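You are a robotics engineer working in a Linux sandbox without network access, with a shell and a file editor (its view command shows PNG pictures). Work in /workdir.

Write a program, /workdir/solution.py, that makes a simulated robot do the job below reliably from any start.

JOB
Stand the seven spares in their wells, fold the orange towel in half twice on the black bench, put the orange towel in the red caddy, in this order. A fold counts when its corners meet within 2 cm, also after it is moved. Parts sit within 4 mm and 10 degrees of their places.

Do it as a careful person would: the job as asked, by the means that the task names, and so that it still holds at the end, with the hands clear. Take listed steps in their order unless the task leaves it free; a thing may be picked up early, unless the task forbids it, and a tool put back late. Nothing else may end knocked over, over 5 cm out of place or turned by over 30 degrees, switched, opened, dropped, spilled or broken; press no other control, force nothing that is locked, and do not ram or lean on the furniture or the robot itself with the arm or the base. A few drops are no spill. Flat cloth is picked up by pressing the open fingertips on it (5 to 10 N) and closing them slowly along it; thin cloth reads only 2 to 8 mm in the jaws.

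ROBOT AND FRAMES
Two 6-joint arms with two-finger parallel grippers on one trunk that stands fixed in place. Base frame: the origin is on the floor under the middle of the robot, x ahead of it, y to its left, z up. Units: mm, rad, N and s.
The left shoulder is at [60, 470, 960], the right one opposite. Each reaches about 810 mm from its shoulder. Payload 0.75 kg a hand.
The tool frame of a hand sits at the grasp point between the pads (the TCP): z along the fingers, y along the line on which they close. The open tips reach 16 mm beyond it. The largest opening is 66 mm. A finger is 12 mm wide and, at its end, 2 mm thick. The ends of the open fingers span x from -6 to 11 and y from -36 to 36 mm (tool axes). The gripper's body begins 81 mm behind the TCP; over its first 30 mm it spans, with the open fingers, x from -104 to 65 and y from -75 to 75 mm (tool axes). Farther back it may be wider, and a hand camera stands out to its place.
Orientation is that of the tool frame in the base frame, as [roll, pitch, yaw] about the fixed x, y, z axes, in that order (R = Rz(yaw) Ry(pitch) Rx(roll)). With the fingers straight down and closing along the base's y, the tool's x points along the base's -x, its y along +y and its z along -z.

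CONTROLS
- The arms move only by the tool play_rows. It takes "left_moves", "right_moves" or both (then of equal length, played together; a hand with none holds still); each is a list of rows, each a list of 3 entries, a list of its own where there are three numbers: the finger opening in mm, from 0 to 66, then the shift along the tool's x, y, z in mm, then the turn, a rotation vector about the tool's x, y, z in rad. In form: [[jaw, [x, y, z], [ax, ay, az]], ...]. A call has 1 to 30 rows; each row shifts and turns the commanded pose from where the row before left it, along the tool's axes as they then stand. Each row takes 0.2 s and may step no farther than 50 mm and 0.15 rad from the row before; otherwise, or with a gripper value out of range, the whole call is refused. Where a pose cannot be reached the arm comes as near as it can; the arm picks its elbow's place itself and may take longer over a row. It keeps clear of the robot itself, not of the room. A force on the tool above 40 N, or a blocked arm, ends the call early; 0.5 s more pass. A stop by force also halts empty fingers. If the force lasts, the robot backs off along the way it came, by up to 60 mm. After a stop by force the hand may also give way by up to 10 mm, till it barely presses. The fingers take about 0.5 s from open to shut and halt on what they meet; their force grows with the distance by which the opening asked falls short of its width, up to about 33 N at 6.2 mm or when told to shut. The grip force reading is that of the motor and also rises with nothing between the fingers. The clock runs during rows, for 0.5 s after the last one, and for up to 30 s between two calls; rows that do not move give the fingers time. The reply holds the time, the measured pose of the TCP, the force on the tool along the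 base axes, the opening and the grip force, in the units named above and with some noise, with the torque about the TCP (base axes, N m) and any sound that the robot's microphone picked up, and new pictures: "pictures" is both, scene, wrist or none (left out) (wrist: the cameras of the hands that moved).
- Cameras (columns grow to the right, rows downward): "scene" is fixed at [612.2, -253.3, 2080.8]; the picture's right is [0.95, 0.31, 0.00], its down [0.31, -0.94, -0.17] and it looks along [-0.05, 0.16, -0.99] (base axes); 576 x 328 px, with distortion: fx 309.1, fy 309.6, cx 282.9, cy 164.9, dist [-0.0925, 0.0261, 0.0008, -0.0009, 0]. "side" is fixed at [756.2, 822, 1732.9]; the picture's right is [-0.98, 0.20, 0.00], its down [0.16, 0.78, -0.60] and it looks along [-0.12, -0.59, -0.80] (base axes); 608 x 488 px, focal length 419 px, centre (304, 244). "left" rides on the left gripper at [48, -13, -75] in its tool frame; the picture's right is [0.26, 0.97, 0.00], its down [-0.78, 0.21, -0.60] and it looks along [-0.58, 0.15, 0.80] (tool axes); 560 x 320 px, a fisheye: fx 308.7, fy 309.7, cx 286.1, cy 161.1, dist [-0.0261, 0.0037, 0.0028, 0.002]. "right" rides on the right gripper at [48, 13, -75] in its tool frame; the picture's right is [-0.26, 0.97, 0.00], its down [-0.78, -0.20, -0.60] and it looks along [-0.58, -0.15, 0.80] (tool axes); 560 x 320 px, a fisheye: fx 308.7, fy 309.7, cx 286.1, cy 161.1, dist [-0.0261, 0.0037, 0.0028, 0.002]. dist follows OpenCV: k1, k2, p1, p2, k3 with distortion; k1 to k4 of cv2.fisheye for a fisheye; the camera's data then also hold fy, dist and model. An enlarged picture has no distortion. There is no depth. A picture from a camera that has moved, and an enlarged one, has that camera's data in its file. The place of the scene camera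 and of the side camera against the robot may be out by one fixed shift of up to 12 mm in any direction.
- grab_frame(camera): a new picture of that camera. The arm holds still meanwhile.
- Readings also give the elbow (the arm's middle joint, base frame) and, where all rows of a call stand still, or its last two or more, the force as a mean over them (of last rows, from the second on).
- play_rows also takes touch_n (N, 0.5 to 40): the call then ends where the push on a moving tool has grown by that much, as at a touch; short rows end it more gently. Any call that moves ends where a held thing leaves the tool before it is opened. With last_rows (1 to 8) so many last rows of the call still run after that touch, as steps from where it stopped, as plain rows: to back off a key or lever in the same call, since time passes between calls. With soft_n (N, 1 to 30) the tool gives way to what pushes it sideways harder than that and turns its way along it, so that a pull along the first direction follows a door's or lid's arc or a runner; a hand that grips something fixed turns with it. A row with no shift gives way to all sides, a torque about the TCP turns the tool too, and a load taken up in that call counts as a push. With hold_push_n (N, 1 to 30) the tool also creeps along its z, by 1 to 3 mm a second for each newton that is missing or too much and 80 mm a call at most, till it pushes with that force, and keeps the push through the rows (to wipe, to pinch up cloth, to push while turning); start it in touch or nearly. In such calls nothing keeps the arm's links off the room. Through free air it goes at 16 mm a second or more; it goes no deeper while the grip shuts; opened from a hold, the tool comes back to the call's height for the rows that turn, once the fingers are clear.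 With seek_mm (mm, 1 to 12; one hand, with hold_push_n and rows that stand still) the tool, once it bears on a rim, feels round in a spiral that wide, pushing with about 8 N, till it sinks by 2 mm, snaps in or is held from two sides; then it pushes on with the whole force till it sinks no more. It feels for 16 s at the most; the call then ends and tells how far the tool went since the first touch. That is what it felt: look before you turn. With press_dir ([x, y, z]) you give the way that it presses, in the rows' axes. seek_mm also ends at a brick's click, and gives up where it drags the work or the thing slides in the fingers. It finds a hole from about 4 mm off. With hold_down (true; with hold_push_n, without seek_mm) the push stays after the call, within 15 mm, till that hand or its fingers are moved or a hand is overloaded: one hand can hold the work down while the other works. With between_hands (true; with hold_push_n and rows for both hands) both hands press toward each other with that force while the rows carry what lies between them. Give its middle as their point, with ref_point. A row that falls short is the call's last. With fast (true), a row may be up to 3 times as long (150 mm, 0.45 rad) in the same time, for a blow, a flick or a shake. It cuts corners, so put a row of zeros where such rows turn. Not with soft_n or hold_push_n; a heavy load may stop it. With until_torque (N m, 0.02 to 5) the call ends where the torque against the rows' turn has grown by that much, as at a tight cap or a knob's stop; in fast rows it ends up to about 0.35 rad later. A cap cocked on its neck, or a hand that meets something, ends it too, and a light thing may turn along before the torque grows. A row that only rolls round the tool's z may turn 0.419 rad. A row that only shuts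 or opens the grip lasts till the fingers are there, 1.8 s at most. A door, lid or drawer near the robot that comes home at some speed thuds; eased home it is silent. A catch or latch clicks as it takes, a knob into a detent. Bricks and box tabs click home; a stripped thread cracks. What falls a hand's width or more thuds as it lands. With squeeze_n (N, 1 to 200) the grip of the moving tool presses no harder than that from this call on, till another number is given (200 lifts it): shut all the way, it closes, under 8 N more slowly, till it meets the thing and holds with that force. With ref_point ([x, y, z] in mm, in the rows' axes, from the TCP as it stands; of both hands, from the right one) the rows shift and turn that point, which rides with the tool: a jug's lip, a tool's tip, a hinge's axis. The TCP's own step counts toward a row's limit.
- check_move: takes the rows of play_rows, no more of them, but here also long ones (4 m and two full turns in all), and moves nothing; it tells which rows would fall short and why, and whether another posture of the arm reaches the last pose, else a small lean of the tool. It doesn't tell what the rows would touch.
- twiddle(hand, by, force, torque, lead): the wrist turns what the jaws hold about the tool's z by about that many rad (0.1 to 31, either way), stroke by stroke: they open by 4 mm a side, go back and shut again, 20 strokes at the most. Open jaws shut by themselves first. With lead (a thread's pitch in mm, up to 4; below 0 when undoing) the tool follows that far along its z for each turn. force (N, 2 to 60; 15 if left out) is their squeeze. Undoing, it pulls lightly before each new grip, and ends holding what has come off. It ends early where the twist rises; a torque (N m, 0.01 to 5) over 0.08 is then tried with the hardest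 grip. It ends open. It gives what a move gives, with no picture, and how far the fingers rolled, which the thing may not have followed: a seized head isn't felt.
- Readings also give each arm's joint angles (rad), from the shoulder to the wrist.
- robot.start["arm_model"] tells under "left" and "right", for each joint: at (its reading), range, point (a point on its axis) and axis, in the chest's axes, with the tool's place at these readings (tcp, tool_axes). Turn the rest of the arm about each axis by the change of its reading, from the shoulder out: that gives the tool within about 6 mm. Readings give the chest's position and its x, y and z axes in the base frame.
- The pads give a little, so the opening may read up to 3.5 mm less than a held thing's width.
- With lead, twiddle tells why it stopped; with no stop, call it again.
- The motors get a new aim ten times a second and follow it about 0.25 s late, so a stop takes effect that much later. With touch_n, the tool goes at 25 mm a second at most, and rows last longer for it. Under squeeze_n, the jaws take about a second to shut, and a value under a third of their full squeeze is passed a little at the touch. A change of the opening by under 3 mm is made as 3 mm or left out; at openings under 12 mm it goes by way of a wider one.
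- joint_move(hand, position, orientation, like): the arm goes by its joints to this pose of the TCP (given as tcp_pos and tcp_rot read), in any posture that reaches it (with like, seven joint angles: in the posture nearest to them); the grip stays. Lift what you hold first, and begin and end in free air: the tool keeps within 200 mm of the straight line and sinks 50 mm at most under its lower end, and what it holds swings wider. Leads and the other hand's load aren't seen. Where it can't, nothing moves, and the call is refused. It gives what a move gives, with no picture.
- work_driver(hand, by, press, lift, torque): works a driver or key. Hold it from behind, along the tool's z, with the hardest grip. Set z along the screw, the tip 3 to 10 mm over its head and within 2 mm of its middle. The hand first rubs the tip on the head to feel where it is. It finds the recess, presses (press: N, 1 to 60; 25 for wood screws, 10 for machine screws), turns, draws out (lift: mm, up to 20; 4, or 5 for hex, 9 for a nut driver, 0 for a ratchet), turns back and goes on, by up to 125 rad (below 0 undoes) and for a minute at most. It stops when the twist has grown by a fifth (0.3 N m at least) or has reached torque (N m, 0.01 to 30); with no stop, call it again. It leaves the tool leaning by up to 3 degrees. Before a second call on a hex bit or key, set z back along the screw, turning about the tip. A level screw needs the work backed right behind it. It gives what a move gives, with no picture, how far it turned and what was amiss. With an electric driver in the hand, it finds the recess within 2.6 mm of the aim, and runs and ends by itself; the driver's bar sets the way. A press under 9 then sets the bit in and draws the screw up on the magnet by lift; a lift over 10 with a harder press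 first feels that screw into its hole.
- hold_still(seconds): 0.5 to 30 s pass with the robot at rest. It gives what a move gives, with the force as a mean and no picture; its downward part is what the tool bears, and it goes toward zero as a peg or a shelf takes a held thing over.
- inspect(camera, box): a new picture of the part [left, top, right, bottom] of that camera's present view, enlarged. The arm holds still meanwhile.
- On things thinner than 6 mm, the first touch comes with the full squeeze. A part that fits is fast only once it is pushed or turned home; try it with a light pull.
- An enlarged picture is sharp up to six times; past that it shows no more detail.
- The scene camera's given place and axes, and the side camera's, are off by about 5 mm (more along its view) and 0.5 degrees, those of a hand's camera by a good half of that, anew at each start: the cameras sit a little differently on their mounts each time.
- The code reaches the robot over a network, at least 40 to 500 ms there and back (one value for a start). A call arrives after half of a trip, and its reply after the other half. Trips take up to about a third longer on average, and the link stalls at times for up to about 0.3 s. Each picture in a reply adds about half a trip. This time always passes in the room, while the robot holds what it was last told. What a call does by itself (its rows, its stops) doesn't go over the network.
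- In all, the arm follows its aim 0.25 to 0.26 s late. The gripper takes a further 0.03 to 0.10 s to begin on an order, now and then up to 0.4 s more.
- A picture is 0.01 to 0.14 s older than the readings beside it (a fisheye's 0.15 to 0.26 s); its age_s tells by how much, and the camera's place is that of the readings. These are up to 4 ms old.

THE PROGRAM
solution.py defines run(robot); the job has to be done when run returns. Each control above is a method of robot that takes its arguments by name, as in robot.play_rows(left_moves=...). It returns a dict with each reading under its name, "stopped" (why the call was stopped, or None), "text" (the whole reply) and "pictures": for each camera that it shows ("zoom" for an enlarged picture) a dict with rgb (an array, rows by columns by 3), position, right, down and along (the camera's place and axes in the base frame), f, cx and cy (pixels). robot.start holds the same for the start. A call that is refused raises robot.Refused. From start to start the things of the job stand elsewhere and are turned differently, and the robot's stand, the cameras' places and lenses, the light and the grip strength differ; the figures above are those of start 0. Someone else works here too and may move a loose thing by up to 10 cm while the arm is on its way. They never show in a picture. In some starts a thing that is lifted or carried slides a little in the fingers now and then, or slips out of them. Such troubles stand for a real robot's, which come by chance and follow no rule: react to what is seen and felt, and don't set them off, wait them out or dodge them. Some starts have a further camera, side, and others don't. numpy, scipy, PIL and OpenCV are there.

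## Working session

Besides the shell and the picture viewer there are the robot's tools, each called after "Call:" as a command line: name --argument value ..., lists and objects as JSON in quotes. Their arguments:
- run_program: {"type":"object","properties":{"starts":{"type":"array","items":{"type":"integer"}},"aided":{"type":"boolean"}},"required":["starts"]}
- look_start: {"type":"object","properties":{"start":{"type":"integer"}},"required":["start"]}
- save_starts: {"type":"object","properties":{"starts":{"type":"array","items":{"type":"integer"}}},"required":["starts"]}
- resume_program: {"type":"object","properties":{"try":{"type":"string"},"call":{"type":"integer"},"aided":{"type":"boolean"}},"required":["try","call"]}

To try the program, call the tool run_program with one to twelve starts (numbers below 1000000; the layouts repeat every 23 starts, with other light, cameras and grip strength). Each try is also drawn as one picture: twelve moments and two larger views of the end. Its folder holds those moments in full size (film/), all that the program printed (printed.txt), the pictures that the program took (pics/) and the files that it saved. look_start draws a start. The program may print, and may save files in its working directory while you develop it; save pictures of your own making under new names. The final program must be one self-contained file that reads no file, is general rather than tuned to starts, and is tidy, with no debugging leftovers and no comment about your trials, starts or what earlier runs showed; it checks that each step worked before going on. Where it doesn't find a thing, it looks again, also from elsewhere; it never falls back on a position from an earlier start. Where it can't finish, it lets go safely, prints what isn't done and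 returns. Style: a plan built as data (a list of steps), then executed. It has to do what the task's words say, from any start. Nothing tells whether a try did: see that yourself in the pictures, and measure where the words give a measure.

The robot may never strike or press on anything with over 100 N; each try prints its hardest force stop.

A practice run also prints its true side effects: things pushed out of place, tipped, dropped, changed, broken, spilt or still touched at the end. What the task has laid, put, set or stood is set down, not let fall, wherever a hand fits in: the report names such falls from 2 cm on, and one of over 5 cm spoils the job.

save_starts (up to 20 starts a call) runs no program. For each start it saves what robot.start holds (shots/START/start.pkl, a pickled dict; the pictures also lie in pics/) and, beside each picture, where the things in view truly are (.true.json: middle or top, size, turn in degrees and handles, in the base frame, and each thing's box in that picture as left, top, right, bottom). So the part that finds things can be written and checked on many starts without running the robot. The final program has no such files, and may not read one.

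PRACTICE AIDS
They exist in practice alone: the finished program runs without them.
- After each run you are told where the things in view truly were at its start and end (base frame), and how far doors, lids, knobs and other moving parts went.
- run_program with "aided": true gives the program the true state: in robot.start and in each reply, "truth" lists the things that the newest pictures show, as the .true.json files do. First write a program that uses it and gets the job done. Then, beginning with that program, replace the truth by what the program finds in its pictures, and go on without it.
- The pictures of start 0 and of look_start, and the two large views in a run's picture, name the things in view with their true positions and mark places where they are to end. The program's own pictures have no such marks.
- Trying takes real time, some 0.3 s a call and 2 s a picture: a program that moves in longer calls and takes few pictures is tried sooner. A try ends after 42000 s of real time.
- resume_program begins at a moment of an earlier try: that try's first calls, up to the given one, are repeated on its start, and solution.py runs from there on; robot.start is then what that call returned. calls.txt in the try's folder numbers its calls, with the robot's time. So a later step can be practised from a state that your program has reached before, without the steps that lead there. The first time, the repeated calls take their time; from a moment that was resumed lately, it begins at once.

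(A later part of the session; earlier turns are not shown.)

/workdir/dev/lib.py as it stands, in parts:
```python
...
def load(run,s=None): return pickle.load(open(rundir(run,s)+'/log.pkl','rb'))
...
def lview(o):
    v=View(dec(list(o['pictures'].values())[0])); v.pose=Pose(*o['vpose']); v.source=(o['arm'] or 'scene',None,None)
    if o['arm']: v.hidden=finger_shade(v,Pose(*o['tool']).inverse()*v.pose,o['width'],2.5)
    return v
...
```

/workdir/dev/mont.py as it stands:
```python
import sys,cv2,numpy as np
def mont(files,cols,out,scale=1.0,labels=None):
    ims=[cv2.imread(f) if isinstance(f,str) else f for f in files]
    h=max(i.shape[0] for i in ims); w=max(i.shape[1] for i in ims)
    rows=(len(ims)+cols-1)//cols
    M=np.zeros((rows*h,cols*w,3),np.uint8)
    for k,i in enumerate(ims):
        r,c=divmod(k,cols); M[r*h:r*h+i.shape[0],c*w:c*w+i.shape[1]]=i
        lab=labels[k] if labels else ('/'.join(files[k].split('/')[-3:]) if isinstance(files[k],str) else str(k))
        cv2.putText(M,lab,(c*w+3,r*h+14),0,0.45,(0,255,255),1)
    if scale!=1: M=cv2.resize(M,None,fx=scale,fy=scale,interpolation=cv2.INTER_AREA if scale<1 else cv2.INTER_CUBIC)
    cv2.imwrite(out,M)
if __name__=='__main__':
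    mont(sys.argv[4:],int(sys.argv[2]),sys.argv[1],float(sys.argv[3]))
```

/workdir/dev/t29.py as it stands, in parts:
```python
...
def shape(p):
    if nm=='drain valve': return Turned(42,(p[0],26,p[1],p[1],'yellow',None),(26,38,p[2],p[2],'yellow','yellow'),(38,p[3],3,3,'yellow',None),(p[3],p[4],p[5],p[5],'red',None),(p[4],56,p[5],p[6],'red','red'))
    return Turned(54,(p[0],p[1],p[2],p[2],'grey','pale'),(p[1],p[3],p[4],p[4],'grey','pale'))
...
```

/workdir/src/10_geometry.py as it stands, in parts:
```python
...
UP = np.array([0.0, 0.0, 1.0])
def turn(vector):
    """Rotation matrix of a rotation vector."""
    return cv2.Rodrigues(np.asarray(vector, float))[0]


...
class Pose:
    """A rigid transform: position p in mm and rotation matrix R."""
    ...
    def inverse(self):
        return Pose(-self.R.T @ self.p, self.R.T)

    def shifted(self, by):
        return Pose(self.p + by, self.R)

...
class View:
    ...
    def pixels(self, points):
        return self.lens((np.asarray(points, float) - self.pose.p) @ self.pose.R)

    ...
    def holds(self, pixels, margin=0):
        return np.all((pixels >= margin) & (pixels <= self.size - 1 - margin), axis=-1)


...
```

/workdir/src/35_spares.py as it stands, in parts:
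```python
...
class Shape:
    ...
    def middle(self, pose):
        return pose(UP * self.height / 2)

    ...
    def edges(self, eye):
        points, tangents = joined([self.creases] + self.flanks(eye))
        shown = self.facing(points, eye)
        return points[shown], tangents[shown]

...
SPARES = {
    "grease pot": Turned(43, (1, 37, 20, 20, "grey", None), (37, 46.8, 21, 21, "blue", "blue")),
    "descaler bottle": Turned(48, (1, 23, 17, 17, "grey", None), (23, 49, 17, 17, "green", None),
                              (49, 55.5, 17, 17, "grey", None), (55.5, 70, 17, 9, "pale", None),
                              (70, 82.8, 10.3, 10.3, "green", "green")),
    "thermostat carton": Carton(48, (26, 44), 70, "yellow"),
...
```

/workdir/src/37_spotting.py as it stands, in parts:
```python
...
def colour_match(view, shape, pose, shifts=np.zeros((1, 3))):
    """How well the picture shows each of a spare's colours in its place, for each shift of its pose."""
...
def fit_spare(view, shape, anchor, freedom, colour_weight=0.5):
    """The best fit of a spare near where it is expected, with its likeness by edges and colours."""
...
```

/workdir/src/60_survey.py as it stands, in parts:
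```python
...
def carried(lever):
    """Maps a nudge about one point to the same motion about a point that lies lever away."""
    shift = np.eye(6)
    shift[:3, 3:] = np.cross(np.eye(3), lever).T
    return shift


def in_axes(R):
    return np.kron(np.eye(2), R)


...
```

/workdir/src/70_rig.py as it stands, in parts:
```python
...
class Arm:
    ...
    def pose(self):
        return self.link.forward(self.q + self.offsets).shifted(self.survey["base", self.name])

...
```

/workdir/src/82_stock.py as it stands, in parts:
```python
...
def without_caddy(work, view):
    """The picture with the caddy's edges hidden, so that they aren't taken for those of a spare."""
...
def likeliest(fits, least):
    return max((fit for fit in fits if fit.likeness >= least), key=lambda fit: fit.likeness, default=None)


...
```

View /workdir/view/a.png

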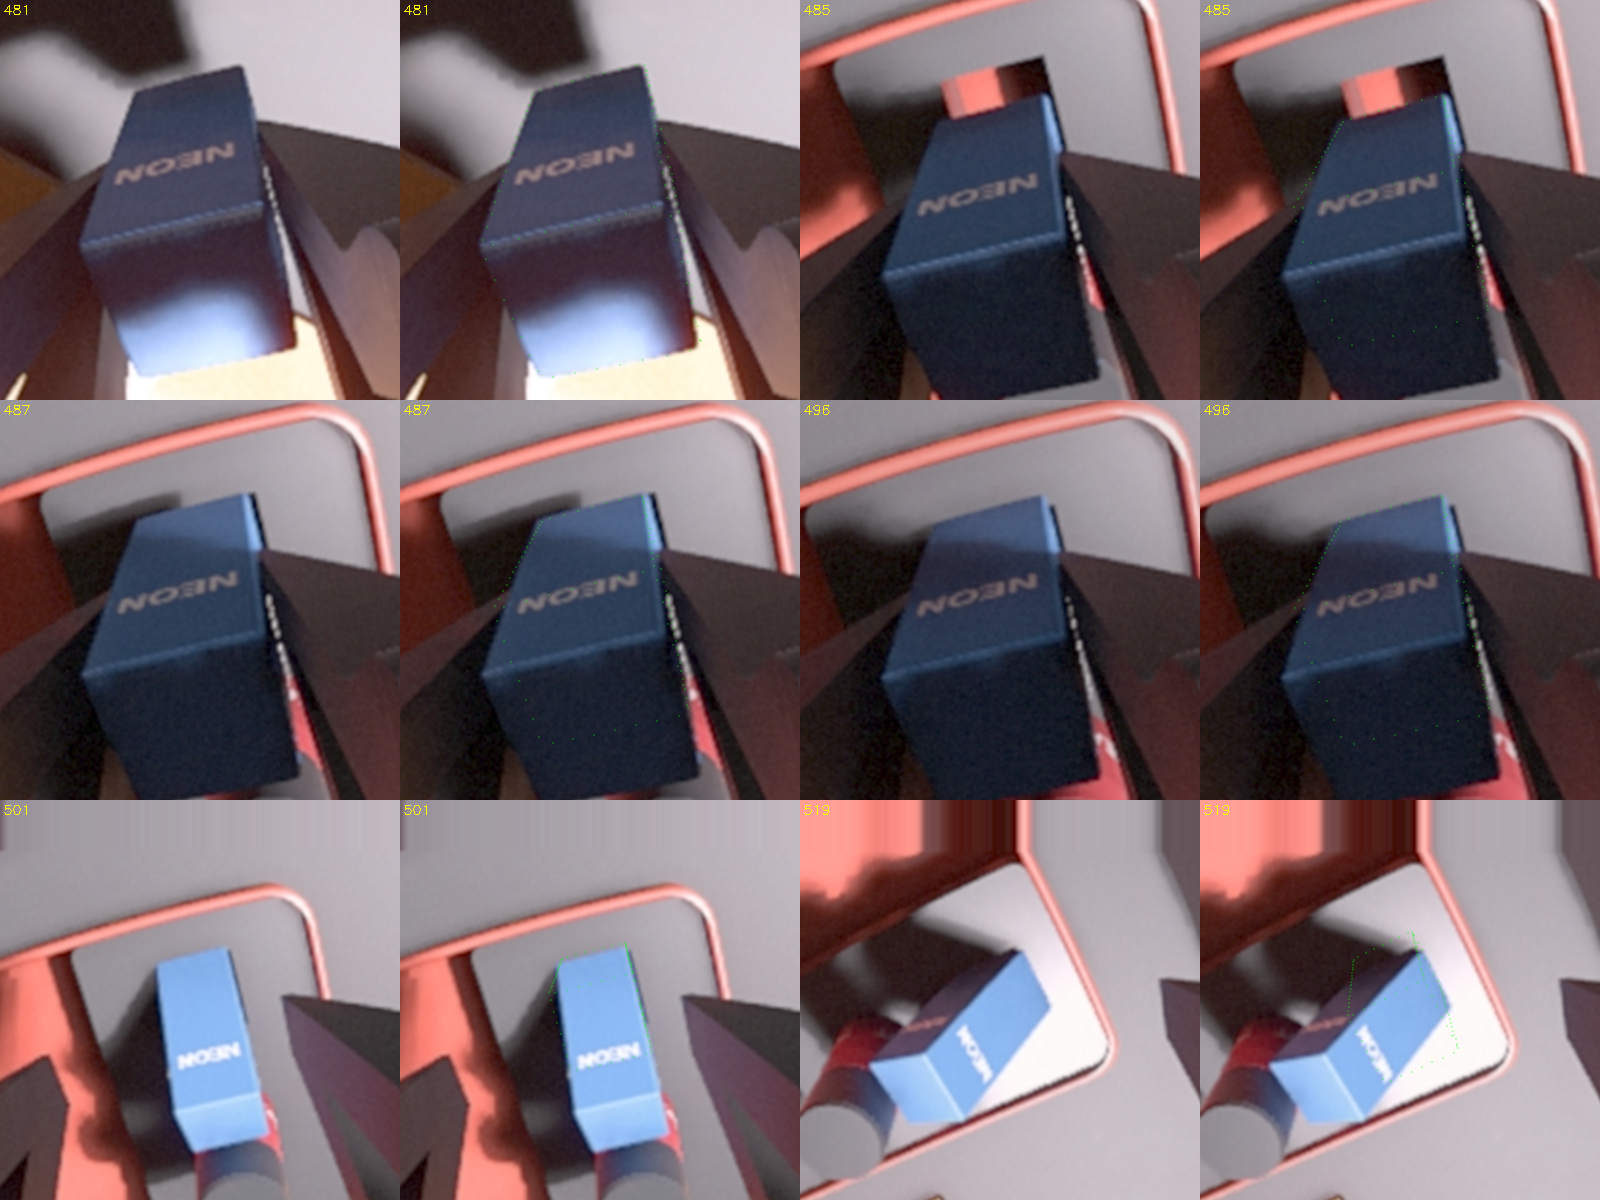

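```bash
cd /workdir && cat src/37_spotting.py; grep -n "def without_caddy" -A14 src/*.py; grep -h -E "\] in [0-9]+ " runs/060*/notes.txt runs/046*/notes.txt | awk -F'[][]' '{split($4,a," "); printf "%d\n", a[3]+100.5}' | sort -n | uniq -c | awk '{printf "%d:%d ", $2-100,$1}'
```

```text
# ---------------------------------------------------------------- spotting the spares in pictures

HUES = {"blue": (218, 35), "green": (150, 45), "red": (0, 26), "yellow": (48, 24)}  # middle and reach, degrees
TOWEL_LIGHT = np.array([1.0, 0.55, 0.25], np.float32)  # the tint of what the towel throws onto upright faces
DIRECTIONS = 8
OVERHEAD_RANGE = 1400.0
LIKELY = 0.2  # likeness from which a spare counts as recognised


def ramp(x, low, high):
    return np.clip((x - low) / (high - low), 0, 1)


@per_view
def balanced(view):
    """The picture scaled, channel by channel, so that the bench's grey is 1."""
    rgb = cv2.GaussianBlur(view.rgb, (0, 0), 0.8).astype(np.float32)
    some = rgb[::5, ::5].reshape(-1, 3)
    some = np.vstack([some[(some.min(axis=1) > 35) & (some.max(axis=1) < 235)], [100, 100, 100]])
    casts, cast = np.log(some / some.mean(axis=1, keepdims=True)), np.zeros(3)
    for within in (0.25, 0.12):
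        distance = np.linalg.norm(casts - cast, axis=1)
        greys = distance <= max(within, distance.min())
        cast = np.median(casts[greys & (some[:, 2] >= np.percentile(some[greys, 2], 75))], axis=0)
    return rgb / (np.exp(cast) * np.median(some[greys])).astype(np.float32)


@per_view
def rarity(view):
    """For each pixel of an overview, how far its colour is too rare to be that of the towel or the caddy."""
    bins = tuple(np.moveaxis(cv2.GaussianBlur(view.rgb, (0, 0), 1.5) // 8, -1, 0))
    counts = np.bincount(np.ravel_multi_index(bins, (32,) * 3).ravel(), minlength=32 ** 3).reshape((32,) * 3)
    area = 27 * ndimage.uniform_filter(counts.astype(float), 3) * (OVERHEAD_RANGE / view.focal[0]) ** 2
    return 1 - 0.7 * ramp(area, 2500, 5000).astype(np.float32)[bins]


def colour_agreement(rgb, colours, rare):
    """How well balanced pixels agree with these of the COLOURS; glare and deep shade half agree with all."""
    hue, saturation, value = np.moveaxis(cv2.cvtColor(rgb, cv2.COLOR_RGB2HSV), -1, 0)
    saturation = saturation * value / (value + 0.12)
    grey, bright = ramp(saturation, 0.45, 0.2), ramp(value, 1.1, 1.6)
    middle, reach = np.array([HUES.get(colour, (0, 1)) for colour in COLOURS])[colours].T
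    agrees = ramp(np.abs(wrap(hue - middle, 360)), reach, reach / 2) * ramp(saturation, 0.06, 0.2)
    washed_out = ramp(saturation, 0.25, 0.12) * (0.6 * bright + 0.25 * ramp(value, 0.5, 0.3))
    agrees = np.select([colours == COLOURS.index("grey"), colours == COLOURS.index("pale")],
                       [grey, grey * (0.5 + 0.5 * bright)], np.maximum(agrees, washed_out))
    return agrees * rare


@per_view
def edge_maps(view, slack):
    """For each direction, how strong an edge runs that way within slack pixels of each pixel, from 0 to 255."""
    squares = sum((cv2.Sobel(tone, -1, 0, 1) - 1j * cv2.Sobel(tone, -1, 1, 0)) ** 2 for tone in cv2.split(tones(view)))
    power, double = step_power(np.sqrt(np.abs(squares)) / 4, tones(view)[..., 0]), np.angle(squares)
    disc = cv2.getStructuringElement(cv2.MORPH_ELLIPSE, (2 * slack + 1, 2 * slack + 1))
    maps = (power * ramp(np.cos(double - 2 * math.pi * i / DIRECTIONS), 0.55, 0.9) for i in range(DIRECTIONS))
    return np.array([cv2.dilate(cv2.convertScaleAbs(strength, alpha=255), disc) for strength in maps])


def colour_match(view, shape, pose, shifts=np.zeros((1, 3))):
    """How well the picture shows each of a spare's colours in its place, for each shift of its pose."""
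    points, normals, colours, shares = shape.patches(pose.inverse()(view.pose.p))
    pixels, upright = view.pixels(pose(points) + shifts[:, None]), normals @ pose.R[2] < 0.6
    rgb, seen, rare = sample(balanced(view), pixels), in_sight(view, pixels), 1.0
    if view.source[0] == "scene":
        rare = np.where(rgb[..., 0] > np.maximum(1.55 * rgb[..., 2], 0.9), sample(rarity(view), pixels), 1)
    agrees = colour_agreement(rgb, colours, rare)
    for tint in (0.5, 1.0):
        agrees = np.maximum(agrees, 0.7 * upright * colour_agreement(rgb / TOWEL_LIGHT ** tint, colours, rare))
    kinds = 2 * colours + upright
    parts = (kinds[:, None] == np.unique(kinds)) * shares[:, None]
    areas = seen @ parts + 1e-9
    weights = np.sqrt(areas)
    return np.exp(np.sum(weights * np.log(0.05 + (agrees * seen) @ parts / areas), axis=1) / weights.sum(axis=1))


def edge_match(view, maps, shape, pose, shifts):
    """How well the picture shows a spare's edges, for each shift of its pose."""
    points, tangents = (column[::2] for column in shape.edges(pose.inverse()(view.pose.p)))
    along = view.pixels(pose(points + tangents)) - view.pixels(pose(points))
    layers = np.round(np.arctan2(along[:, 1], along[:, 0]) * DIRECTIONS / math.pi).astype(int) % DIRECTIONS
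    pixels = view.pixels(pose(points) + shifts[:, None])
    at, seen = np.clip(np.round(pixels), 0, view.size - 1).astype(int), in_sight(view, pixels)
    strengths = maps[layers, at[..., 1], at[..., 0]] / 255
    return np.sum(strengths * seen, axis=1) / np.maximum(seen.sum(axis=1), 0.7 * len(points))


def hide_behind(view, shape, pose):
    """Marks what a spare hides of a picture."""
    outline = cv2.convexHull(np.round(view.pixels(pose(shape.creases[0]))).astype(np.int32))
    cv2.polylines(cv2.fillConvexPoly(view.hidden, outline, 1), [outline], True, 1, 5)


def fit_spare(view, shape, anchor, freedom, colour_weight=0.5):
    """The best fit of a spare near where it is expected, with its likeness by edges and colours."""
    scale = view.focal[0] / length(shape.middle(anchor) - view.pose.p)
    finest = max(2.5, 1.6 * scale)
    reaches = [reach for reach in (24, 14, 8, 5) if 1.6 * finest < reach < 2 * scale * length(freedom[:2])]
    fit = Fit(view, shape.edges, anchor, freedom, reaches + [1.6 * finest, finest])
    colour = float(colour_match(view, shape, fit.pose)[0]) ** colour_weight
    fit.likeness = fit.score * colour * min(fit.share / 0.6, 1) / shape.clearness
    return fit


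def spot_spare(view, shape, places, stances, count=4):
    """The best fits of a spare that rests in one of these stances on any of these places, best first."""
    found, pixels = [], view.pixels(places + 25 * UP)
    places, pixels = places[view.holds(pixels)], pixels[view.holds(pixels)]
    if len(places) == 0:
        return []
    far = float(np.median(np.linalg.norm(places - view.pose.p, axis=1)))
    slack = int(np.clip(round(1.6 * view.focal[0] / far), 1, 5))
    maps = edge_maps(view, slack)
    busy = cv2.blur(np.sort(maps[:, ::3, ::3], axis=0)[-1] ** 2, (9 * slack, 9 * slack))
    places = places[busy[(pixels[:, 1] / 3).astype(int), (pixels[:, 0] / 3).astype(int)] > 0.06]
    cells = np.floor(places[:, :2] / min(far / 6, 100)) @ [1, 1000]
    for cell in np.unique(cells):
        middle = places[cells == cell].mean(axis=0)
        shifts = places[cells == cell] - middle
        for rest in shape.rests(stances):
            pose = rest.shifted(middle)
            scores = edge_match(view, maps, shape, pose, shifts)
            best = np.argsort(-scores)[:12]
            if scores[best[0]] > 0.3:
                scores = scores[best] * colour_match(view, shape, pose, shifts[best])
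                found.append((scores.max(), pose.shifted(shifts[best[np.argmax(scores)]])))
    fits = []
    for _, pose in sorted(found, key=lambda f: -f[0]):
        if sum(length(shape.middle(pose) - shape.middle(fit.pose)) < 20 for fit in fits) < 2:
            freedom = carried(pose.p - shape.middle(pose)) @ loose(2.5, 2.5, 1.5, 0.02, 0.1)
            fits.append(fit_spare(view, shape, pose, freedom, 1.0))
            if len(fits) == 2 * count:
                break
    return sorted(fits, key=lambda fit: -fit.likeness)


src/82_stock.py:39:def without_caddy(work, view):
src/82_stock.py-40-    """The picture with the caddy's edges hidden, so that they aren't taken for those of a spare."""
src/82_stock.py-41-    view, caddy = copy.copy(view), work.caddy
src/82_stock.py-42-    view.hidden = np.array(getattr(view, "hidden", np.zeros(view.rgb.shape[:2], np.uint8)))
src/82_stock.py-43-    points, tangents = caddy_edges(caddy.inverse()(view.pose.p))
src/82_stock.py-44-    starts, ends = (np.round(view.pixels(caddy(points + step * tangents))).astype(int) for step in (-3, 3))
src/82_stock.py-45-    widths = np.ceil(2.5 * view.focal[0] / np.linalg.norm(caddy(points) - view.pose.p, axis=1)).astype(int)
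src/82_stock.py-46-    for start, end, width in zip(*(column[view.holds(starts, -30)].tolist() for column in (starts, ends, widths))):
src/82_stock.py-47-        cv2.line(view.hidden, start, end, 1, width)
src/82_stock.py-48-    return view
src/82_stock.py-49-
src/82_stock.py-50-
src/82_stock.py-51-def refit_spare(view, shape, pose, slack):
src/82_stock.py-52-    """Fits a spare near a pose, letting it lean a little."""
src/82_stock.py-53-    return fit_spare(view, shape, pose, carried(pose.p - shape.middle(pose)) @ loose(slack, slack, 1.5, 0.02, 0.06))
-3:2 -2:7 -1:29 0:29 1:19 2:4 3:2 4:1 6:2 13:1 
```

```bash
cd /workdir && cat src/82_stock.py src/40_fingers.py; ls dev/*.py | tr '\n' ' '; grep -l "check_hold\|'held'" dev/t*.py
```

```text
# ---------------------------------------------------------------- taking stock

ARM_REACH = 830.0
FALLEN = ["lying", "upside down"]


def seat_of(caddy, name):
    return caddy * Pose(at_height(well_mouth(name), CADDY_FLOOR))


def on_surfaces(work, points):
    """The points dropped onto what lies under them: the bench, the towel, the caddy's floor or its rack."""
    points, local = np.array(points, float), work.caddy.inverse()(points)[..., :2]
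    in_well = np.any([np.linalg.norm(local - well_mouth(name)[:2], axis=-1) < 6 for name in WELLS], axis=0)
    in_caddy = np.where((local[..., 1] > RACK_EDGE) & ~in_well, RACK_TOP, CADDY_FLOOR)
    points[..., 2] = work.bench + np.where(np.all(np.abs(local) < CADDY_HALF, axis=-1), in_caddy,
                                           CLOTH * (work.towel.depth(points) > 0))
    return points


def places_near(work, centre, radius, step=3.5):
    grid = Plan(Pose(centre), (radius, radius), step).points.reshape(-1, 3)
    return on_surfaces(work, grid[np.linalg.norm(grid - centre, axis=1) <= radius])


def places_in_reach(work, step):
    places = places_near(work, work.top.middle, length(BENCH_SIZE) / 2 + 60, step)
    nearest = np.min([arm.radius(places) for arm in work.arms], axis=0)
    return places[(work.top.depth(places) > -30) & (nearest < ARM_REACH)]


def look_over(work, points):
    """An overhead picture of these points and of what stands on them, with the arms out of the way."""
    work.rig.park(*work.rig.arms)
    points = np.atleast_2d(points)
    return work.rig.overview(np.concatenate([points + [x, y, z] for x, y in 30 * CORNER_SIGNS for z in (0, 90)]))


def without_caddy(work, view):
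    """The picture with the caddy's edges hidden, so that they aren't taken for those of a spare."""
    view, caddy = copy.copy(view), work.caddy
    view.hidden = np.array(getattr(view, "hidden", np.zeros(view.rgb.shape[:2], np.uint8)))
    points, tangents = caddy_edges(caddy.inverse()(view.pose.p))
    starts, ends = (np.round(view.pixels(caddy(points + step * tangents))).astype(int) for step in (-3, 3))
    widths = np.ceil(2.5 * view.focal[0] / np.linalg.norm(caddy(points) - view.pose.p, axis=1)).astype(int)
    for start, end, width in zip(*(column[view.holds(starts, -30)].tolist() for column in (starts, ends, widths))):
        cv2.line(view.hidden, start, end, 1, width)
    return view


def refit_spare(view, shape, pose, slack):
    """Fits a spare near a pose, letting it lean a little."""
    return fit_spare(view, shape, pose, carried(pose.p - shape.middle(pose)) @ loose(slack, slack, 1.5, 0.02, 0.06))


def search_spare(work, view, name, places):
    """Fits of a spare as it is expected and, unless that is plain, on these places; weighed by how likely they are."""
    shape, view, fits = SPARES[name], without_caddy(work, view), []
    if name in work.spares:
        fits.append(refit_spare(view, shape, work.spares[name], 4.0))
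        fits[0].likeness *= 1.1
    for stances, odds in ((["standing"], 1.0), (FALLEN, 0.8 if name in work.handled else 0.6)):
        if not likeliest(vacant(work, name, fits), 0.55 * odds):
            for fit in spot_spare(view, shape, places, stances, 4 + len(places) // 10000):
                misses = sum(other == name and length(shape.middle(fit.pose) - place) < 20 for other, place in work.misses)
                fit.likeness *= odds * 0.7 ** misses
                fits.append(fit)
    return fits


def vacant(work, name, fits):
    """Those fits of a spare that don't lie where another one is."""
    taken = [SPARES[other].middle(pose) for other, pose in work.spares.items() if other != name]
    return [fit for fit in fits if all(length((SPARES[name].middle(fit.pose) - place)[:2]) > 15 for place in taken)]


def recognise(work, view, name, places, least=LIKELY):
    """Notes where a picture shows a spare, and returns its fit or None."""
    best = likeliest(vacant(work, name, search_spare(work, view, name, places)), least)
    if best:
        work.spares[name] = nearest_twin(SPARES[name], best.pose, work.spares.get(name, best.pose))
    return best


def give_up_place(work, name, why):
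    """Stops believing that a spare is where it was seen."""
    work.misses.append((name, SPARES[name].middle(work.spares.pop(name))))
    raise Mishap(why)


def likeliest(fits, least):
    return max((fit for fit in fits if fit.likeness >= least), key=lambda fit: fit.likeness, default=None)


def take_stock(work):
    """Looks from overhead where the caddy and the towel are, and the spares that aren't in their wells yet."""
    check_caddy(work)
    find_towel(work)
    work.spares.update({name: seat_of(work.caddy, name) for name in work.seated})
    expected = {name: SPARES[name].middle(pose) for name, pose in work.spares.items() if name not in work.seated}
    if expected:
        view = look_over(work, on_surfaces(work, list(expected.values())))
        for name, place in expected.items():
            fit = recognise(work, view, name, places_near(work, place, 15))
            note("stock", name, fit and fit.likeness) if not fit or fit.likeness < 0.35 else None
            if not fit:
                del work.spares[name]
    missing = [name for name in SPARES if name not in work.spares]
    if missing:
        view, places = look_over(work, places_in_reach(work, 40.0)), places_in_reach(work, 4.0)
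        fits = {name: search_spare(work, view, name, places) for name in missing}
        for name in sorted(missing, key=lambda name: -max([fit.likeness for fit in fits[name]], default=0)):
            best = likeliest(vacant(work, name, fits[name]), 0.8 * LIKELY)
            note("found", name, best and (best.likeness, best.pose))
            if best:
                work.spares[name] = best.pose


def search_from_hands(work, name):
    """Looks for a spare with the hands' cameras, from several places over the bench."""
    places = places_in_reach(work, 4.0)
    for arm in work.arms:
        work.rig.park(*[other for other in work.rig.arms if other is not arm])
        middle = heading(work.top.middle - arm.link.shoulder)
        for swing, radius in itertools.product(np.arange(-1.2, 1.3, 0.4), (380, 640)):
            target = at_height(arm.link.shoulder + radius * level(middle + swing), work.bench)
            pose = aimed(arm, target + 340 * UP - 130 * arm.outward(target), target)
            if work.top.depth(target) > -60 and arm.ease(pose) > 0 and in_free_air(work, arm, pose):
                work.rig.swing(arm, pose, rest=2)
                near = places[np.linalg.norm(places - target, axis=1) < 220]
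                best = recognise(work, work.rig.look(arm), name, near, 1.4 * LIKELY)
                note("sweep", name, target, best and (best.likeness, best.pose))
                if best:
                    return
    work.misses.clear()
    raise Mishap(f"the {name} was not found")


# ---------------------------------------------------------------- the gripper's shape

FINGER_SECTIONS = np.array([  # z, least x, greatest x, thickness; tool axes
    [16.5, -5, 5, 2], [2, -6, 10, 6], [-13, -8, 14.5, 11], [-28, -10, 18.5, 17],
    [-43, -12, 23, 23], [-49, -13, 29, 24], [-57, -14, 31, 24], [-66, -15, 28, 24], [-81, -17, 28, 24]])


def finger_shade(view, camera, width, margin):
    """Mask of the pixels that the fingers hide; camera is the camera's pose in the tool's axes."""
    mask, to_camera = np.zeros(view.rgb.shape[:2], np.uint8), camera.inverse()
    for side in (-1, 1):
        rings = [[(x, side * (width / 2 + y), z) for x in (low, high) for y in (0, thick)]
                 for z, low, high, thick in FINGER_SECTIONS]
        for near, far in zip(rings, rings[1:]):
            pixels = np.clip(view.lens(to_camera(near + far)), -8000, 8000)
            cv2.fillConvexPoly(mask, cv2.convexHull(np.round(pixels).astype(np.int32)), 1)
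    size = 2 * int(round(margin * view.focal[0] / 100)) + 1
    return cv2.dilate(mask, cv2.getStructuringElement(cv2.MORPH_ELLIPSE, (size, size)))


def hand_boxes(jaw):
    """The fingers, the gripper's body, its camera and the wrist, as least and greatest corners in the tool's axes."""
    boxes = [((-104, -75, -115), (65, 75, -81)), ((25, -35, -90), (66, 35, -62)), ((-70, -70, -270), (70, 70, -115))]
    sections = np.column_stack([np.interp(np.arange(0, 8.1, 0.5), np.arange(9), column) for column in FINGER_SECTIONS.T])
    for near, far in zip(sections, sections[1:]):
        _, low, high, thick = (near + far) / 2
        for y in (jaw / 2, -jaw / 2 - thick):
            boxes.append(((low, y, far[0]), (high, y + thick, near[0])))
    return np.array(boxes, float)


def box_corners(boxes):
    return np.concatenate([boxes[:, pick, [0, 1, 2]] for pick in itertools.product((0, 1), repeat=3)])


def box_gap(boxes, points):
    """The least distance of these points from the boxes; negative where one is inside."""
    if len(points) == 0:
        return np.inf
    beyond = np.maximum(boxes[:, 0] - points[:, None], points[:, None] - boxes[:, 1])
    return float(np.min(np.linalg.norm(np.maximum(beyond, 0), axis=2) + np.minimum(beyond.max(axis=2), 0)))


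dev/dry.py dev/e.py dev/ed.py dev/fits.py dev/kin0.py dev/lib.py dev/mont.py dev/rp.py dev/sh2.py dev/show.py dev/sm.py dev/sum.py dev/t.py dev/t1.py dev/t10.py dev/t11.py dev/t12.py dev/t13.py dev/t14.py dev/t15.py dev/t16.py dev/t2.py dev/t20.py dev/t21.py dev/t22.py dev/t23.py dev/t24.py dev/t25.py dev/t26.py dev/t27.py dev/t28.py dev/t29.py dev/t3.py dev/t30.py dev/t31.py dev/t32.py dev/t33.py dev/t34.py dev/t35.py dev/t36.py dev/t37.py dev/t38.py dev/t39.py dev/t4.py dev/t40.py dev/t41.py dev/t42.py dev/t5.py dev/t50.py dev/t6.py dev/t7.py dev/t7b.py dev/t8.py dev/t9.py dev/x1.py dev/x2.py dev/x3.py dev/x4.py dev/x5.py dev/x6.py dev/x7.py dev/x8.py dev/x9.py dev/x_base.py dev/x_towel.py dev/y1.py dev/y2.py dev/y3.py dev/t.py
dev/t29.py
dev/t33.py
```

```bash
cd /workdir/dev && cat t29.py; echo ------; cat t33.py; ls ../runs | cut -d_ -f1 | uniq -c | awk '{printf "%s:%s ",$2,$1}'; du -sh ../runs; df -h /workdir | tail -1
```

```text
from lib import *
D=sum((pickle.load(open(f'/tmp/true{i}.pkl','rb')) for i in(0,1)),[]); X=[]; nm=sys.argv[1]
for s in starts(29):
    L=load(29,s); O={n:o for n,_,k,o in numbered(L)}
    X+=[(lview(O[x['n']]),Pose(*x['pose'])) for x in D if x['s']==s and x['name']==nm and x['cam']=='hand'][:5]
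    X+=[(lview(o),Pose(*o['fit'])) for o in O.values() if o.get('what')=='held' and o['name']==nm][:4:2]
def shape(p):
    if nm=='drain valve': return Turned(42,(p[0],26,p[1],p[1],'yellow',None),(26,38,p[2],p[2],'yellow','yellow'),(38,p[3],3,3,'yellow',None),(p[3],p[4],p[5],p[5],'red',None),(p[4],56,p[5],p[6],'red','red'))
    return Turned(54,(p[0],p[1],p[2],p[2],'grey','pale'),(p[1],p[3],p[4],p[4],'grey','pale'))
p=np.array([1,14,15.2,49,54.5,15,13.5] if nm=='drain valve' else [1,83.5,11,96,3.])
def ev(p):
    sh=shape(p); return np.array([Fit(v,sh.edges,P,loose(1.5,1.5,1,.01),(5,4,2.5)).score for v,P in X])
b=ev(p); print(b.mean(),b.min())
for st in(.8,.4,.4):
    for i in range(len(p)):
        for d in(st,-st):
            q=p.copy(); q[i]+=d
            if nm=='drain valve' and q[4]>55.6: continue
            e=ev(q)
            if e.mean()>b.mean(): p,b=q,e; break
print(nm,p,b.mean(),np.percentile(b,[0,10,50]))
------
"""dataset of hold pictures: truth slide/tilt vs estimate"""
from lib import *
D=[]
for run in map(int,sys.argv[1:]):
  for s in starts(run):
    L=load(run,s); prev=None
    for n,nm,k,o in numbered(L):
        t=otruth(o).get(TN.get(o.get('name')))
        if o.get('what')=='sight' and o['fit'] and t:
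            sh=SPARES[o['name']]; P=Pose(*o['fit']); off=sh.middle(P)-t['centre']; prev=None; before=P
        if nm=='play_rows' and 'squeeze_n' in k: shut=o
        if nm=='play_rows': last=o
        if o.get('what')=='held' and t:
            sh=SPARES[o['name']]; tool=Pose(*o['tool']); P=Pose(*o['fit']); h=o['arm']
            if prev is None: prev=(tool*rpose(last,h).inverse()*rpose(shut,h)).inverse()*before; prev.p[1]-=prev(UP*prev.inverse().p[2])[1]
            D.append(dict(run=run,s=s,n=n,o=o,prev=prev,true=np.array(t['centre'])+off,tilt=t['tilt']))
            e=sh.middle(tool*prev)-t['centre']-off; e2=sh.middle(P)-t['centre']-off
            if abs(e[2])>4 or abs(e2[2])>4: print(run,s,n,o['name'][:5],'prev',e.round(0),'fit',e2.round(0),'tilt',t['tilt'],round(np.degrees(np.arccos(P.R[2,2]))))
            prev=tool.inverse()*P
print(len(D)); pickle.dump([{**d,'prev':(d['prev'].p,d['prev'].R)} for d in D],open('/tmp/holds.pkl','wb'))
002:1 004:1 005:1 006:5 007:1 008:3 009:1 010:2 011:1 012:1 013:1 014:1 015:1 016:1 017:1 018:1 019:1 020:1 021:1 022:1 023:1 024:1 025:1 026:10 027:1 028:3 029:8 030:12 032:1 033:1 034:1 035:1 036:1 037:1 038:1 039:1 040:1 041:1 042:1 043:1 044:1 045:1 046:12 047:1 048:1 049:1 050:1 051:1 052:1 053:1 054:1 055:1 056:1 057:1 058:1 059:1 060:9 6.3G	../runs
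/dev/vda        252G  8.4G   73G  11% /
```

```bash
cd /workdir/dev && sed -i 's/D.append(dict(run=run,s=s,n=n,o=o,/D.append(dict(run=run,s=s,n=n,o=o,caddy=cad,/; s/L=load(run,s); prev=None/\n    if not os.path.exists(rundir(run,s)+"\/log.pkl"): continue\n    L=load(run,s); prev=None; cad=([o["caddy"] for _,_,o in L if "caddy" in o]+[None])[0]/' t33.py && time python3 t33.py 30 46 60
```

```text
30 2 72 greas prev [ 2. -1. 11.] fit [ 2. -1.  0.] tilt 3 2
30 2 200 therm prev [ 1. -2. -1.] fit [-0. -1. -5.] tilt 0 2
30 2 202 therm prev [ 2. -1. -6.] fit [ 2. -1. -6.] tilt 2 1
30 8 387 seala prev [-3. -0.  4.] fit [-3. -0.  0.] tilt 1 1
30 9 198 therm prev [-0.  1.  6.] fit [-0.  1.  1.] tilt 1 1
30 9 226 therm prev [-0. -1.  5.] fit [-0. -1.  0.] tilt 0 0
30 46 414 lamp  prev [-4. -0. -1.] fit [ -3.  -2. -12.] tilt 0 7
30 50 203 therm prev [ 2. -3. 31.] fit [ 2. -3. 19.] tilt 4 6
30 50 328 drain prev [11.  4. 13.] fit [12.  5. -0.] tilt 48 81
30 50 380 drain prev [ 1.  2. 27.] fit [ 2.  3. 15.] tilt 2 9
30 50 384 drain prev [ 6.  3. 14.] fit [6. 2. 1.] tilt 10 0
30 50 443 anode prev [ 1. -0.  0.] fit [  0.   0. -12.] tilt 1 6
30 50 445 anode prev [  2.   2. -12.] fit [ -0.   2. -12.] tilt 7 2
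30 56 446 lamp  prev [-2. -1.  0.] fit [-0. -1. -5.] tilt 0 1
30 61 423 lamp  prev [-3. -1. -0.] fit [-1. -1. -6.] tilt 1 1
46 47 500 lamp  prev [-4. -1. -2.] fit [ -2.  -2. -13.] tilt 0 8
46 47 527 lamp  prev [-0. -1.  1.] fit [  0.  -1. -11.] tilt 1 7
46 47 529 lamp  prev [ -1.  -1. -11.] fit [ -1.  -1. -12.] tilt 6 1
46 47 539 lamp  prev [ -1.  -1. -11.] fit [ -2.  -0. -11.] tilt 5 1
46 128 123 greas prev [-0.  2.  7.] fit [-0.  2.  2.] tilt 1 0
60 5 485 lamp  prev [ 1. -1.  0.] fit [  2.  -2. -12.] tilt 1 6
60 5 487 lamp  prev [ -1.  -2. -12.] fit [ -0.  -2. -13.] tilt 6 1
60 5 496 lamp  prev [ -0.  -2. -12.] fit [ -1.  -1. -13.] tilt 6 1
60 5 634 lamp  prev [ 1. -0.  0.] fit [  2.  -1. -18.] tilt 32 6
60 5 638 lamp  prev [  0.  -1. -20.] fit [-15.   0. -23.] tilt 37 26
60 5 640 lamp  prev [ -8.  -1. -22.] fit [ -9.  -1. -22.] tilt 12 1
60 5 648 lamp  prev [ -9.   0. -21.] fit [ 14.  -2. -21.] tilt 12 35
60 5 651 lamp  prev [  2.  -1. -34.] fit [  3.  -1. -34.] tilt 47 1
60 5 730 lamp  prev [-0.  0.  0.] fit [  0.   2. -12.] tilt 0 6
60 5 734 lamp  prev [  0.   0. -12.] fit [  1.  -1. -18.] tilt 6 0
60 5 736 lamp  prev [  1.  -2. -18.] fit [  1.  -2. -17.] tilt 6 1
60 50 352 anode prev [-2. -0. 25.] fit [ 0.  0. -1.] tilt 0 0
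60 122 185 desca prev [-1. -0.  5.] fit [-1.  0.  3.] tilt 1 1
60 122 252 therm prev [-0.  1.  8.] fit [-0.  1.  1.] tilt 0 1
60 122 309 drain prev [ 2. -2. 28.] fit [-0. -1.  1.] tilt 1 1
60 122 525 lamp  prev [ 0. -1.  2.] fit [  3.  -2. -16.] tilt 0 6
60 122 527 lamp  prev [  0.  -1. -16.] fit [ -4.   1. -10.] tilt 6 7
60 122 538 lamp  prev [ -3.   0. -10.] fit [  2.  -2. -23.] tilt 5 2
60 122 601 lamp  prev [-0. -1.  0.] fit [-2. -1. -8.] tilt 90 98
60 133 123 desca prev [-1.  0. 12.] fit [-1.  1. -1.] tilt 1 1
887
real	0m4.331s
user	0m2.742s
sys	0m1.500s
```

```bash
cd /workdir/dev && cat > t51.py <<'E'
from lib import *
import lib,types
D=pickle.load(open('/tmp/holds.pkl','rb'))
want=[tuple(map(int,a.split(':'))) for a in sys.argv[1:]]
ims=[];lab=[]
for d in D:
    if (d['run'],d['s'],d['n']) not in want: continue
    o=d['o']; v=lview(o); tool=Pose(*o['tool']); shape=SPARES[o['name']]; held=Pose(*d['prev'])
    w=types.SimpleNamespace(caddy=Pose(*d['caddy'])); plain=without_caddy(w,v)
    def slid(slide,tilt,plain=plain):
        anchor = (tool * Pose(R=turn([0, tilt, 0])) * held).shifted(-UP * slide)
        freedom = carried(anchor.p - tool.p) @ in_axes(tool.R) @ np.diag([2.0, 1.5, 1.5, 0.015, 0.035, 0.03])
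        return fit_spare(plain, shape, anchor, freedom)
    for vv in (plain,v):
        fits = [slid(slide, tilt,vv) for slide in (0, 6, 12, 19, 26, 33, -6, -12) for tilt in (0, -0.12, 0.12)]
        print(d['n'],np.array([f.likeness for f in fits]).reshape(-1,3).T, [round(f.share,2) for f in fits[::3]],sep='\n')
        if vv is plain: F=[fits[0],likeliest(fits,0)]
    for f in F:
        im=(255*(v.rgb/255.)**0.6).astype(np.uint8)[...,::-1].copy(); im[plain.hidden>0]=im[plain.hidden>0]*0.7+[60,0,60]
        im=cv2.resize(im,None,fx=2,fy=2,interpolation=cv2.INTER_CUBIC)
        for p in v.pixels(f.pose(shape.edges(f.pose.inverse()(v.pose.p))[0])): cv2.circle(im,tuple((p*2+.5).astype(int).tolist()),1,(0,255,0),-1)
        c=(v.pixels(F[0].pose([0,0,30]))*2).astype(int); ims.append(cv2.getRectSubPix(im,(400,400),(float(c[0]),float(c[1])))); lab.append('%d %.2f %.2f'%(d['n'],f.score,f.share))
mont(ims,4,'/workdir/view/a.png',labels=lab)
E
python3 t51.py 30:46:414 46:47:500 60:5:485 60:122:525 30:50:443 30:61:423
```

```text
414
[[0.51 0.52 0.41 0.44 0.41 0.34 0.24 0.18]
 [0.4  0.55 0.55 0.46 0.42 0.35 0.26 0.16]
 [0.32 0.32 0.32 0.34 0.36 0.29 0.25 0.23]]
[0.42, 0.48, 0.55, 0.61, 0.71, 0.78, 0.4, 0.31]
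414
[[0.51 0.52 0.41 0.44 0.41 0.34 0.24 0.18]
 [0.4  0.55 0.55 0.46 0.42 0.35 0.26 0.16]
 [0.32 0.32 0.32 0.34 0.36 0.29 0.25 0.23]]
[0.42, 0.48, 0.55, 0.61, 0.71, 0.78, 0.4, 0.31]
443
[[0.21 0.22 0.14 0.1  0.07 0.08 0.22 0.08]
 [0.03 0.15 0.23 0.18 0.12 0.07 0.03 0.01]
 [0.09 0.07 0.06 0.04 0.07 0.06 0.18 0.15]]
[0.32, 0.35, 0.32, 0.31, 0.25, 0.29, 0.32, 0.26]
443
[[0.27 0.25 0.19 0.36 0.34 0.3  0.24 0.11]
 [0.09 0.25 0.26 0.23 0.16 0.18 0.04 0.02]
 [0.23 0.32 0.37 0.36 0.3  0.19 0.23 0.23]]
[0.38, 0.4, 0.38, 0.48, 0.5, 0.57, 0.36, 0.31]
423
[[0.45 0.52 0.38 0.39 0.32 0.22 0.21 0.15]
 [0.37 0.49 0.51 0.4  0.32 0.21 0.3  0.21]
 [0.35 0.25 0.23 0.22 0.22 0.17 0.22 0.22]]
[0.44, 0.49, 0.56, 0.62, 0.74, 0.78, 0.41, 0.32]
423
[[0.45 0.52 0.38 0.39 0.32 0.22 0.21 0.15]
 [0.37 0.49 0.51 0.4  0.32 0.21 0.3  0.21]
 [0.35 0.25 0.23 0.22 0.22 0.17 0.22 0.22]]
[0.44, 0.49, 0.56, 0.62, 0.74, 0.78, 0.41, 0.32]
500
[[0.27 0.37 0.3  0.29 0.27 0.25 0.16 0.14]
 [0.28 0.4  0.43 0.39 0.33 0.25 0.16 0.11]
 [0.18 0.16 0.18 0.24 0.24 0.23 0.22 0.22]]
[0.39, 0.41, 0.49, 0.6, 0.67, 0.75, 0.35, 0.27]
500
[[0.27 0.37 0.3  0.29 0.27 0.25 0.16 0.14]
 [0.28 0.4  0.43 0.39 0.33 0.25 0.16 0.11]
 [0.18 0.16 0.18 0.24 0.24 0.23 0.22 0.22]]
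[0.39, 0.41, 0.49, 0.6, 0.67, 0.75, 0.35, 0.27]
485
[[0.32 0.38 0.3  0.26 0.23 0.17 0.17 0.19]
 [0.24 0.35 0.41 0.36 0.37 0.17 0.21 0.08]
 [0.09 0.09 0.13 0.14 0.16 0.14 0.18 0.18]]
[0.31, 0.38, 0.43, 0.46, 0.47, 0.39, 0.25, 0.24]
485
[[0.45 0.33 0.37 0.42 0.41 0.4  0.31 0.2 ]
 [0.26 0.44 0.45 0.39 0.36 0.3  0.21 0.07]
 [0.29 0.38 0.37 0.44 0.4  0.33 0.25 0.14]]
[0.4, 0.42, 0.51, 0.58, 0.68, 0.7, 0.34, 0.29]
525
[[0.35 0.42 0.47 0.41 0.42 0.3  0.19 0.13]
 [0.31 0.33 0.47 0.52 0.4  0.28 0.21 0.12]
 [0.22 0.34 0.12 0.16 0.26 0.26 0.2  0.13]]
[0.28, 0.41, 0.45, 0.55, 0.6, 0.5, 0.31, 0.24]
525
[[0.6  0.54 0.39 0.37 0.37 0.37 0.32 0.24]
 [0.37 0.54 0.57 0.51 0.45 0.27 0.28 0.16]
 [0.41 0.27 0.33 0.43 0.4  0.33 0.3  0.23]]
[0.46, 0.46, 0.52, 0.66, 0.73, 0.76, 0.41, 0.33]
```

View /workdir/view/a.png

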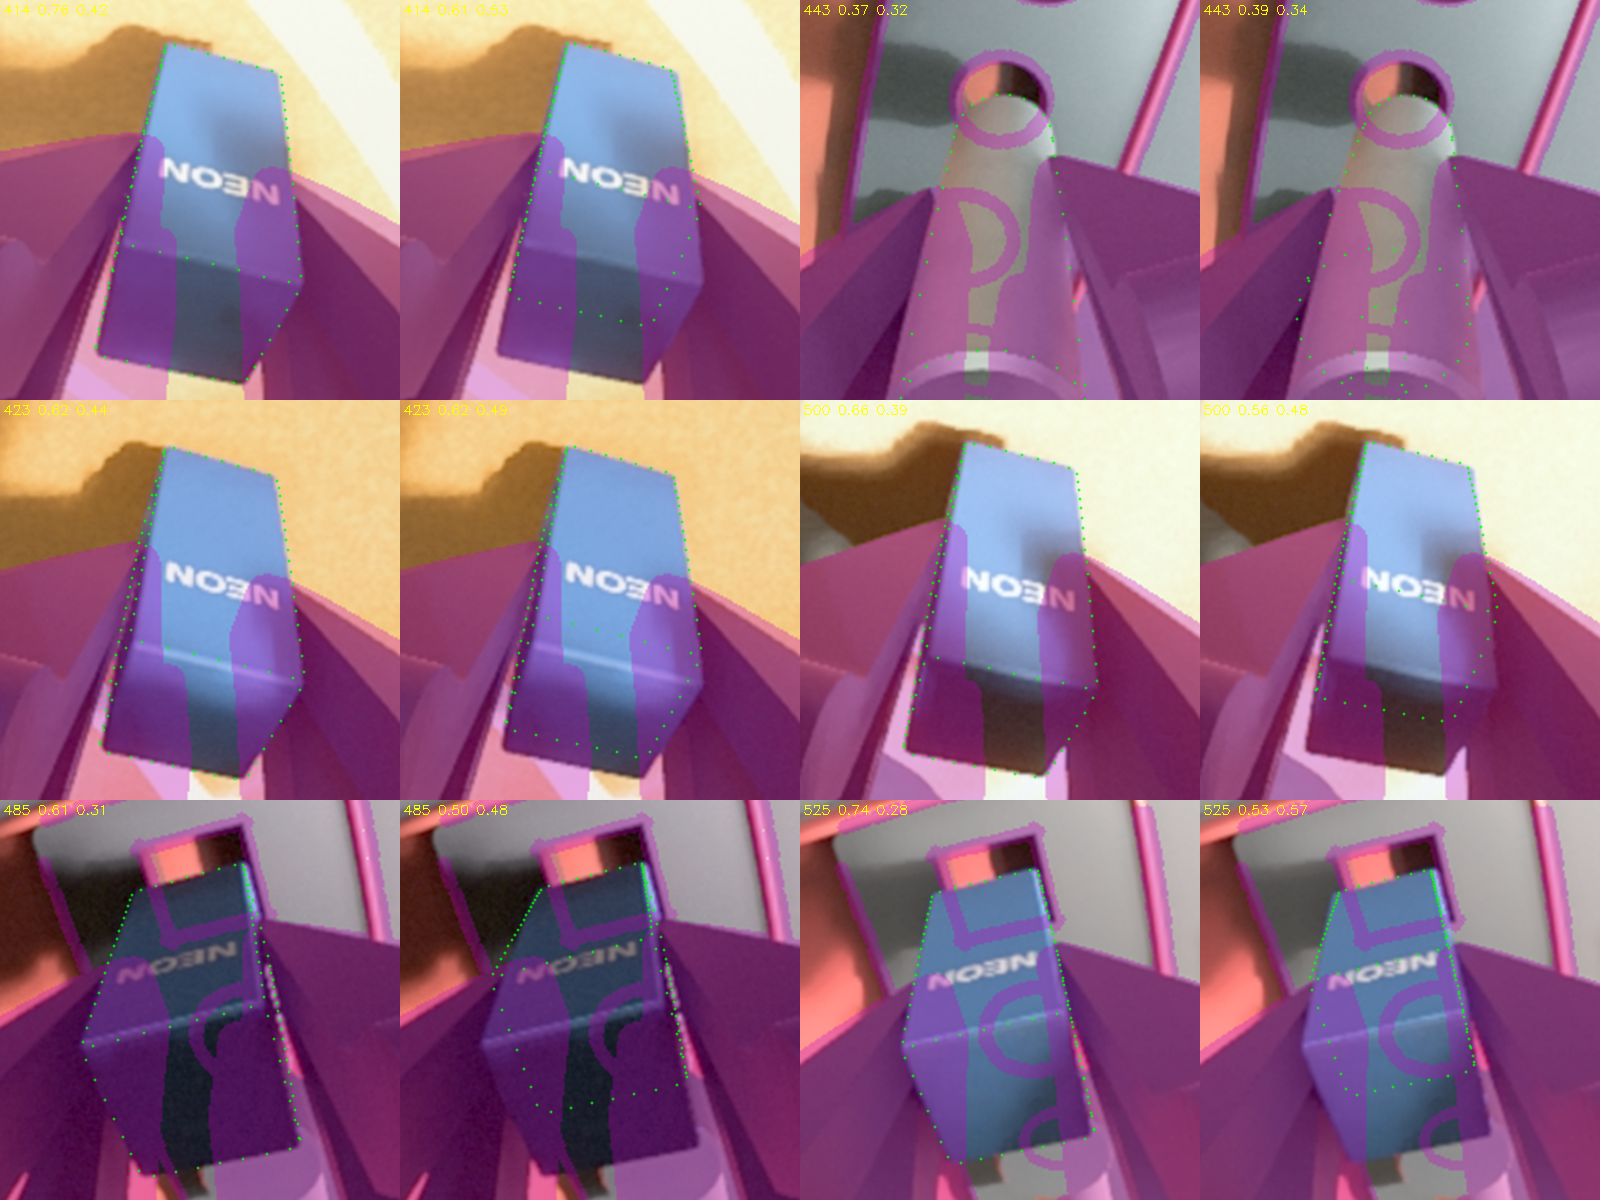

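```bash
cd /workdir/dev && cat > t52.py <<'E'
from lib import *
import lib,types
D=pickle.load(open('/tmp/holds.pkl','rb')); part=int(sys.argv[1]); D=D[part::2]
out=[]
for d in D:
    o=d['o']; v=lview(o); tool=Pose(*o['tool']); shape=SPARES[o['name']]; held=Pose(*d['prev'])
    w=types.SimpleNamespace(caddy=Pose(*d['caddy'])); plain=without_caddy(w,v)
    bare=copy.copy(v); bare.hidden=0*v.hidden; barep=without_caddy(w,bare)
    def slid(slide,tilt,plain):
        anchor = (tool * Pose(R=turn([0, tilt, 0])) * held).shifted(-UP * slide)
        freedom = carried(anchor.p - tool.p) @ in_axes(tool.R) @ np.diag([2.0, 1.5, 1.5, 0.015, 0.035, 0.03])
        f=fit_spare(plain, shape, anchor, freedom)
        return [f.likeness,f.score,f.share,float(colour_match(plain,shape,f.pose)[0]),f.strain,*(shape.middle(f.pose)-d['true']),np.degrees(np.arccos(np.clip(f.pose.R[2,2],-1,1)))-d['tilt']]
    r=np.array([[slid(slide, tilt,vv) for slide in (0, 6, 12, 19, 26, 33, -6, -12) for tilt in (0, -0.12, 0.12)] for vv in (plain,bare,barep)])
    out.append((d['run'],d['s'],d['n'],o['name'],shape.middle(tool*held)-d['true'],r))
pickle.dump(out,open(f'/tmp/hv{part}.pkl','wb'))
E
export OMP_NUM_THREADS=1 OPENBLAS_NUM_THREADS=1; time (python3 t52.py 0 & python3 t52.py 1; wait)
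```

```text
real	5m10.528s
user	10m11.588s
sys	0m0.768s
```

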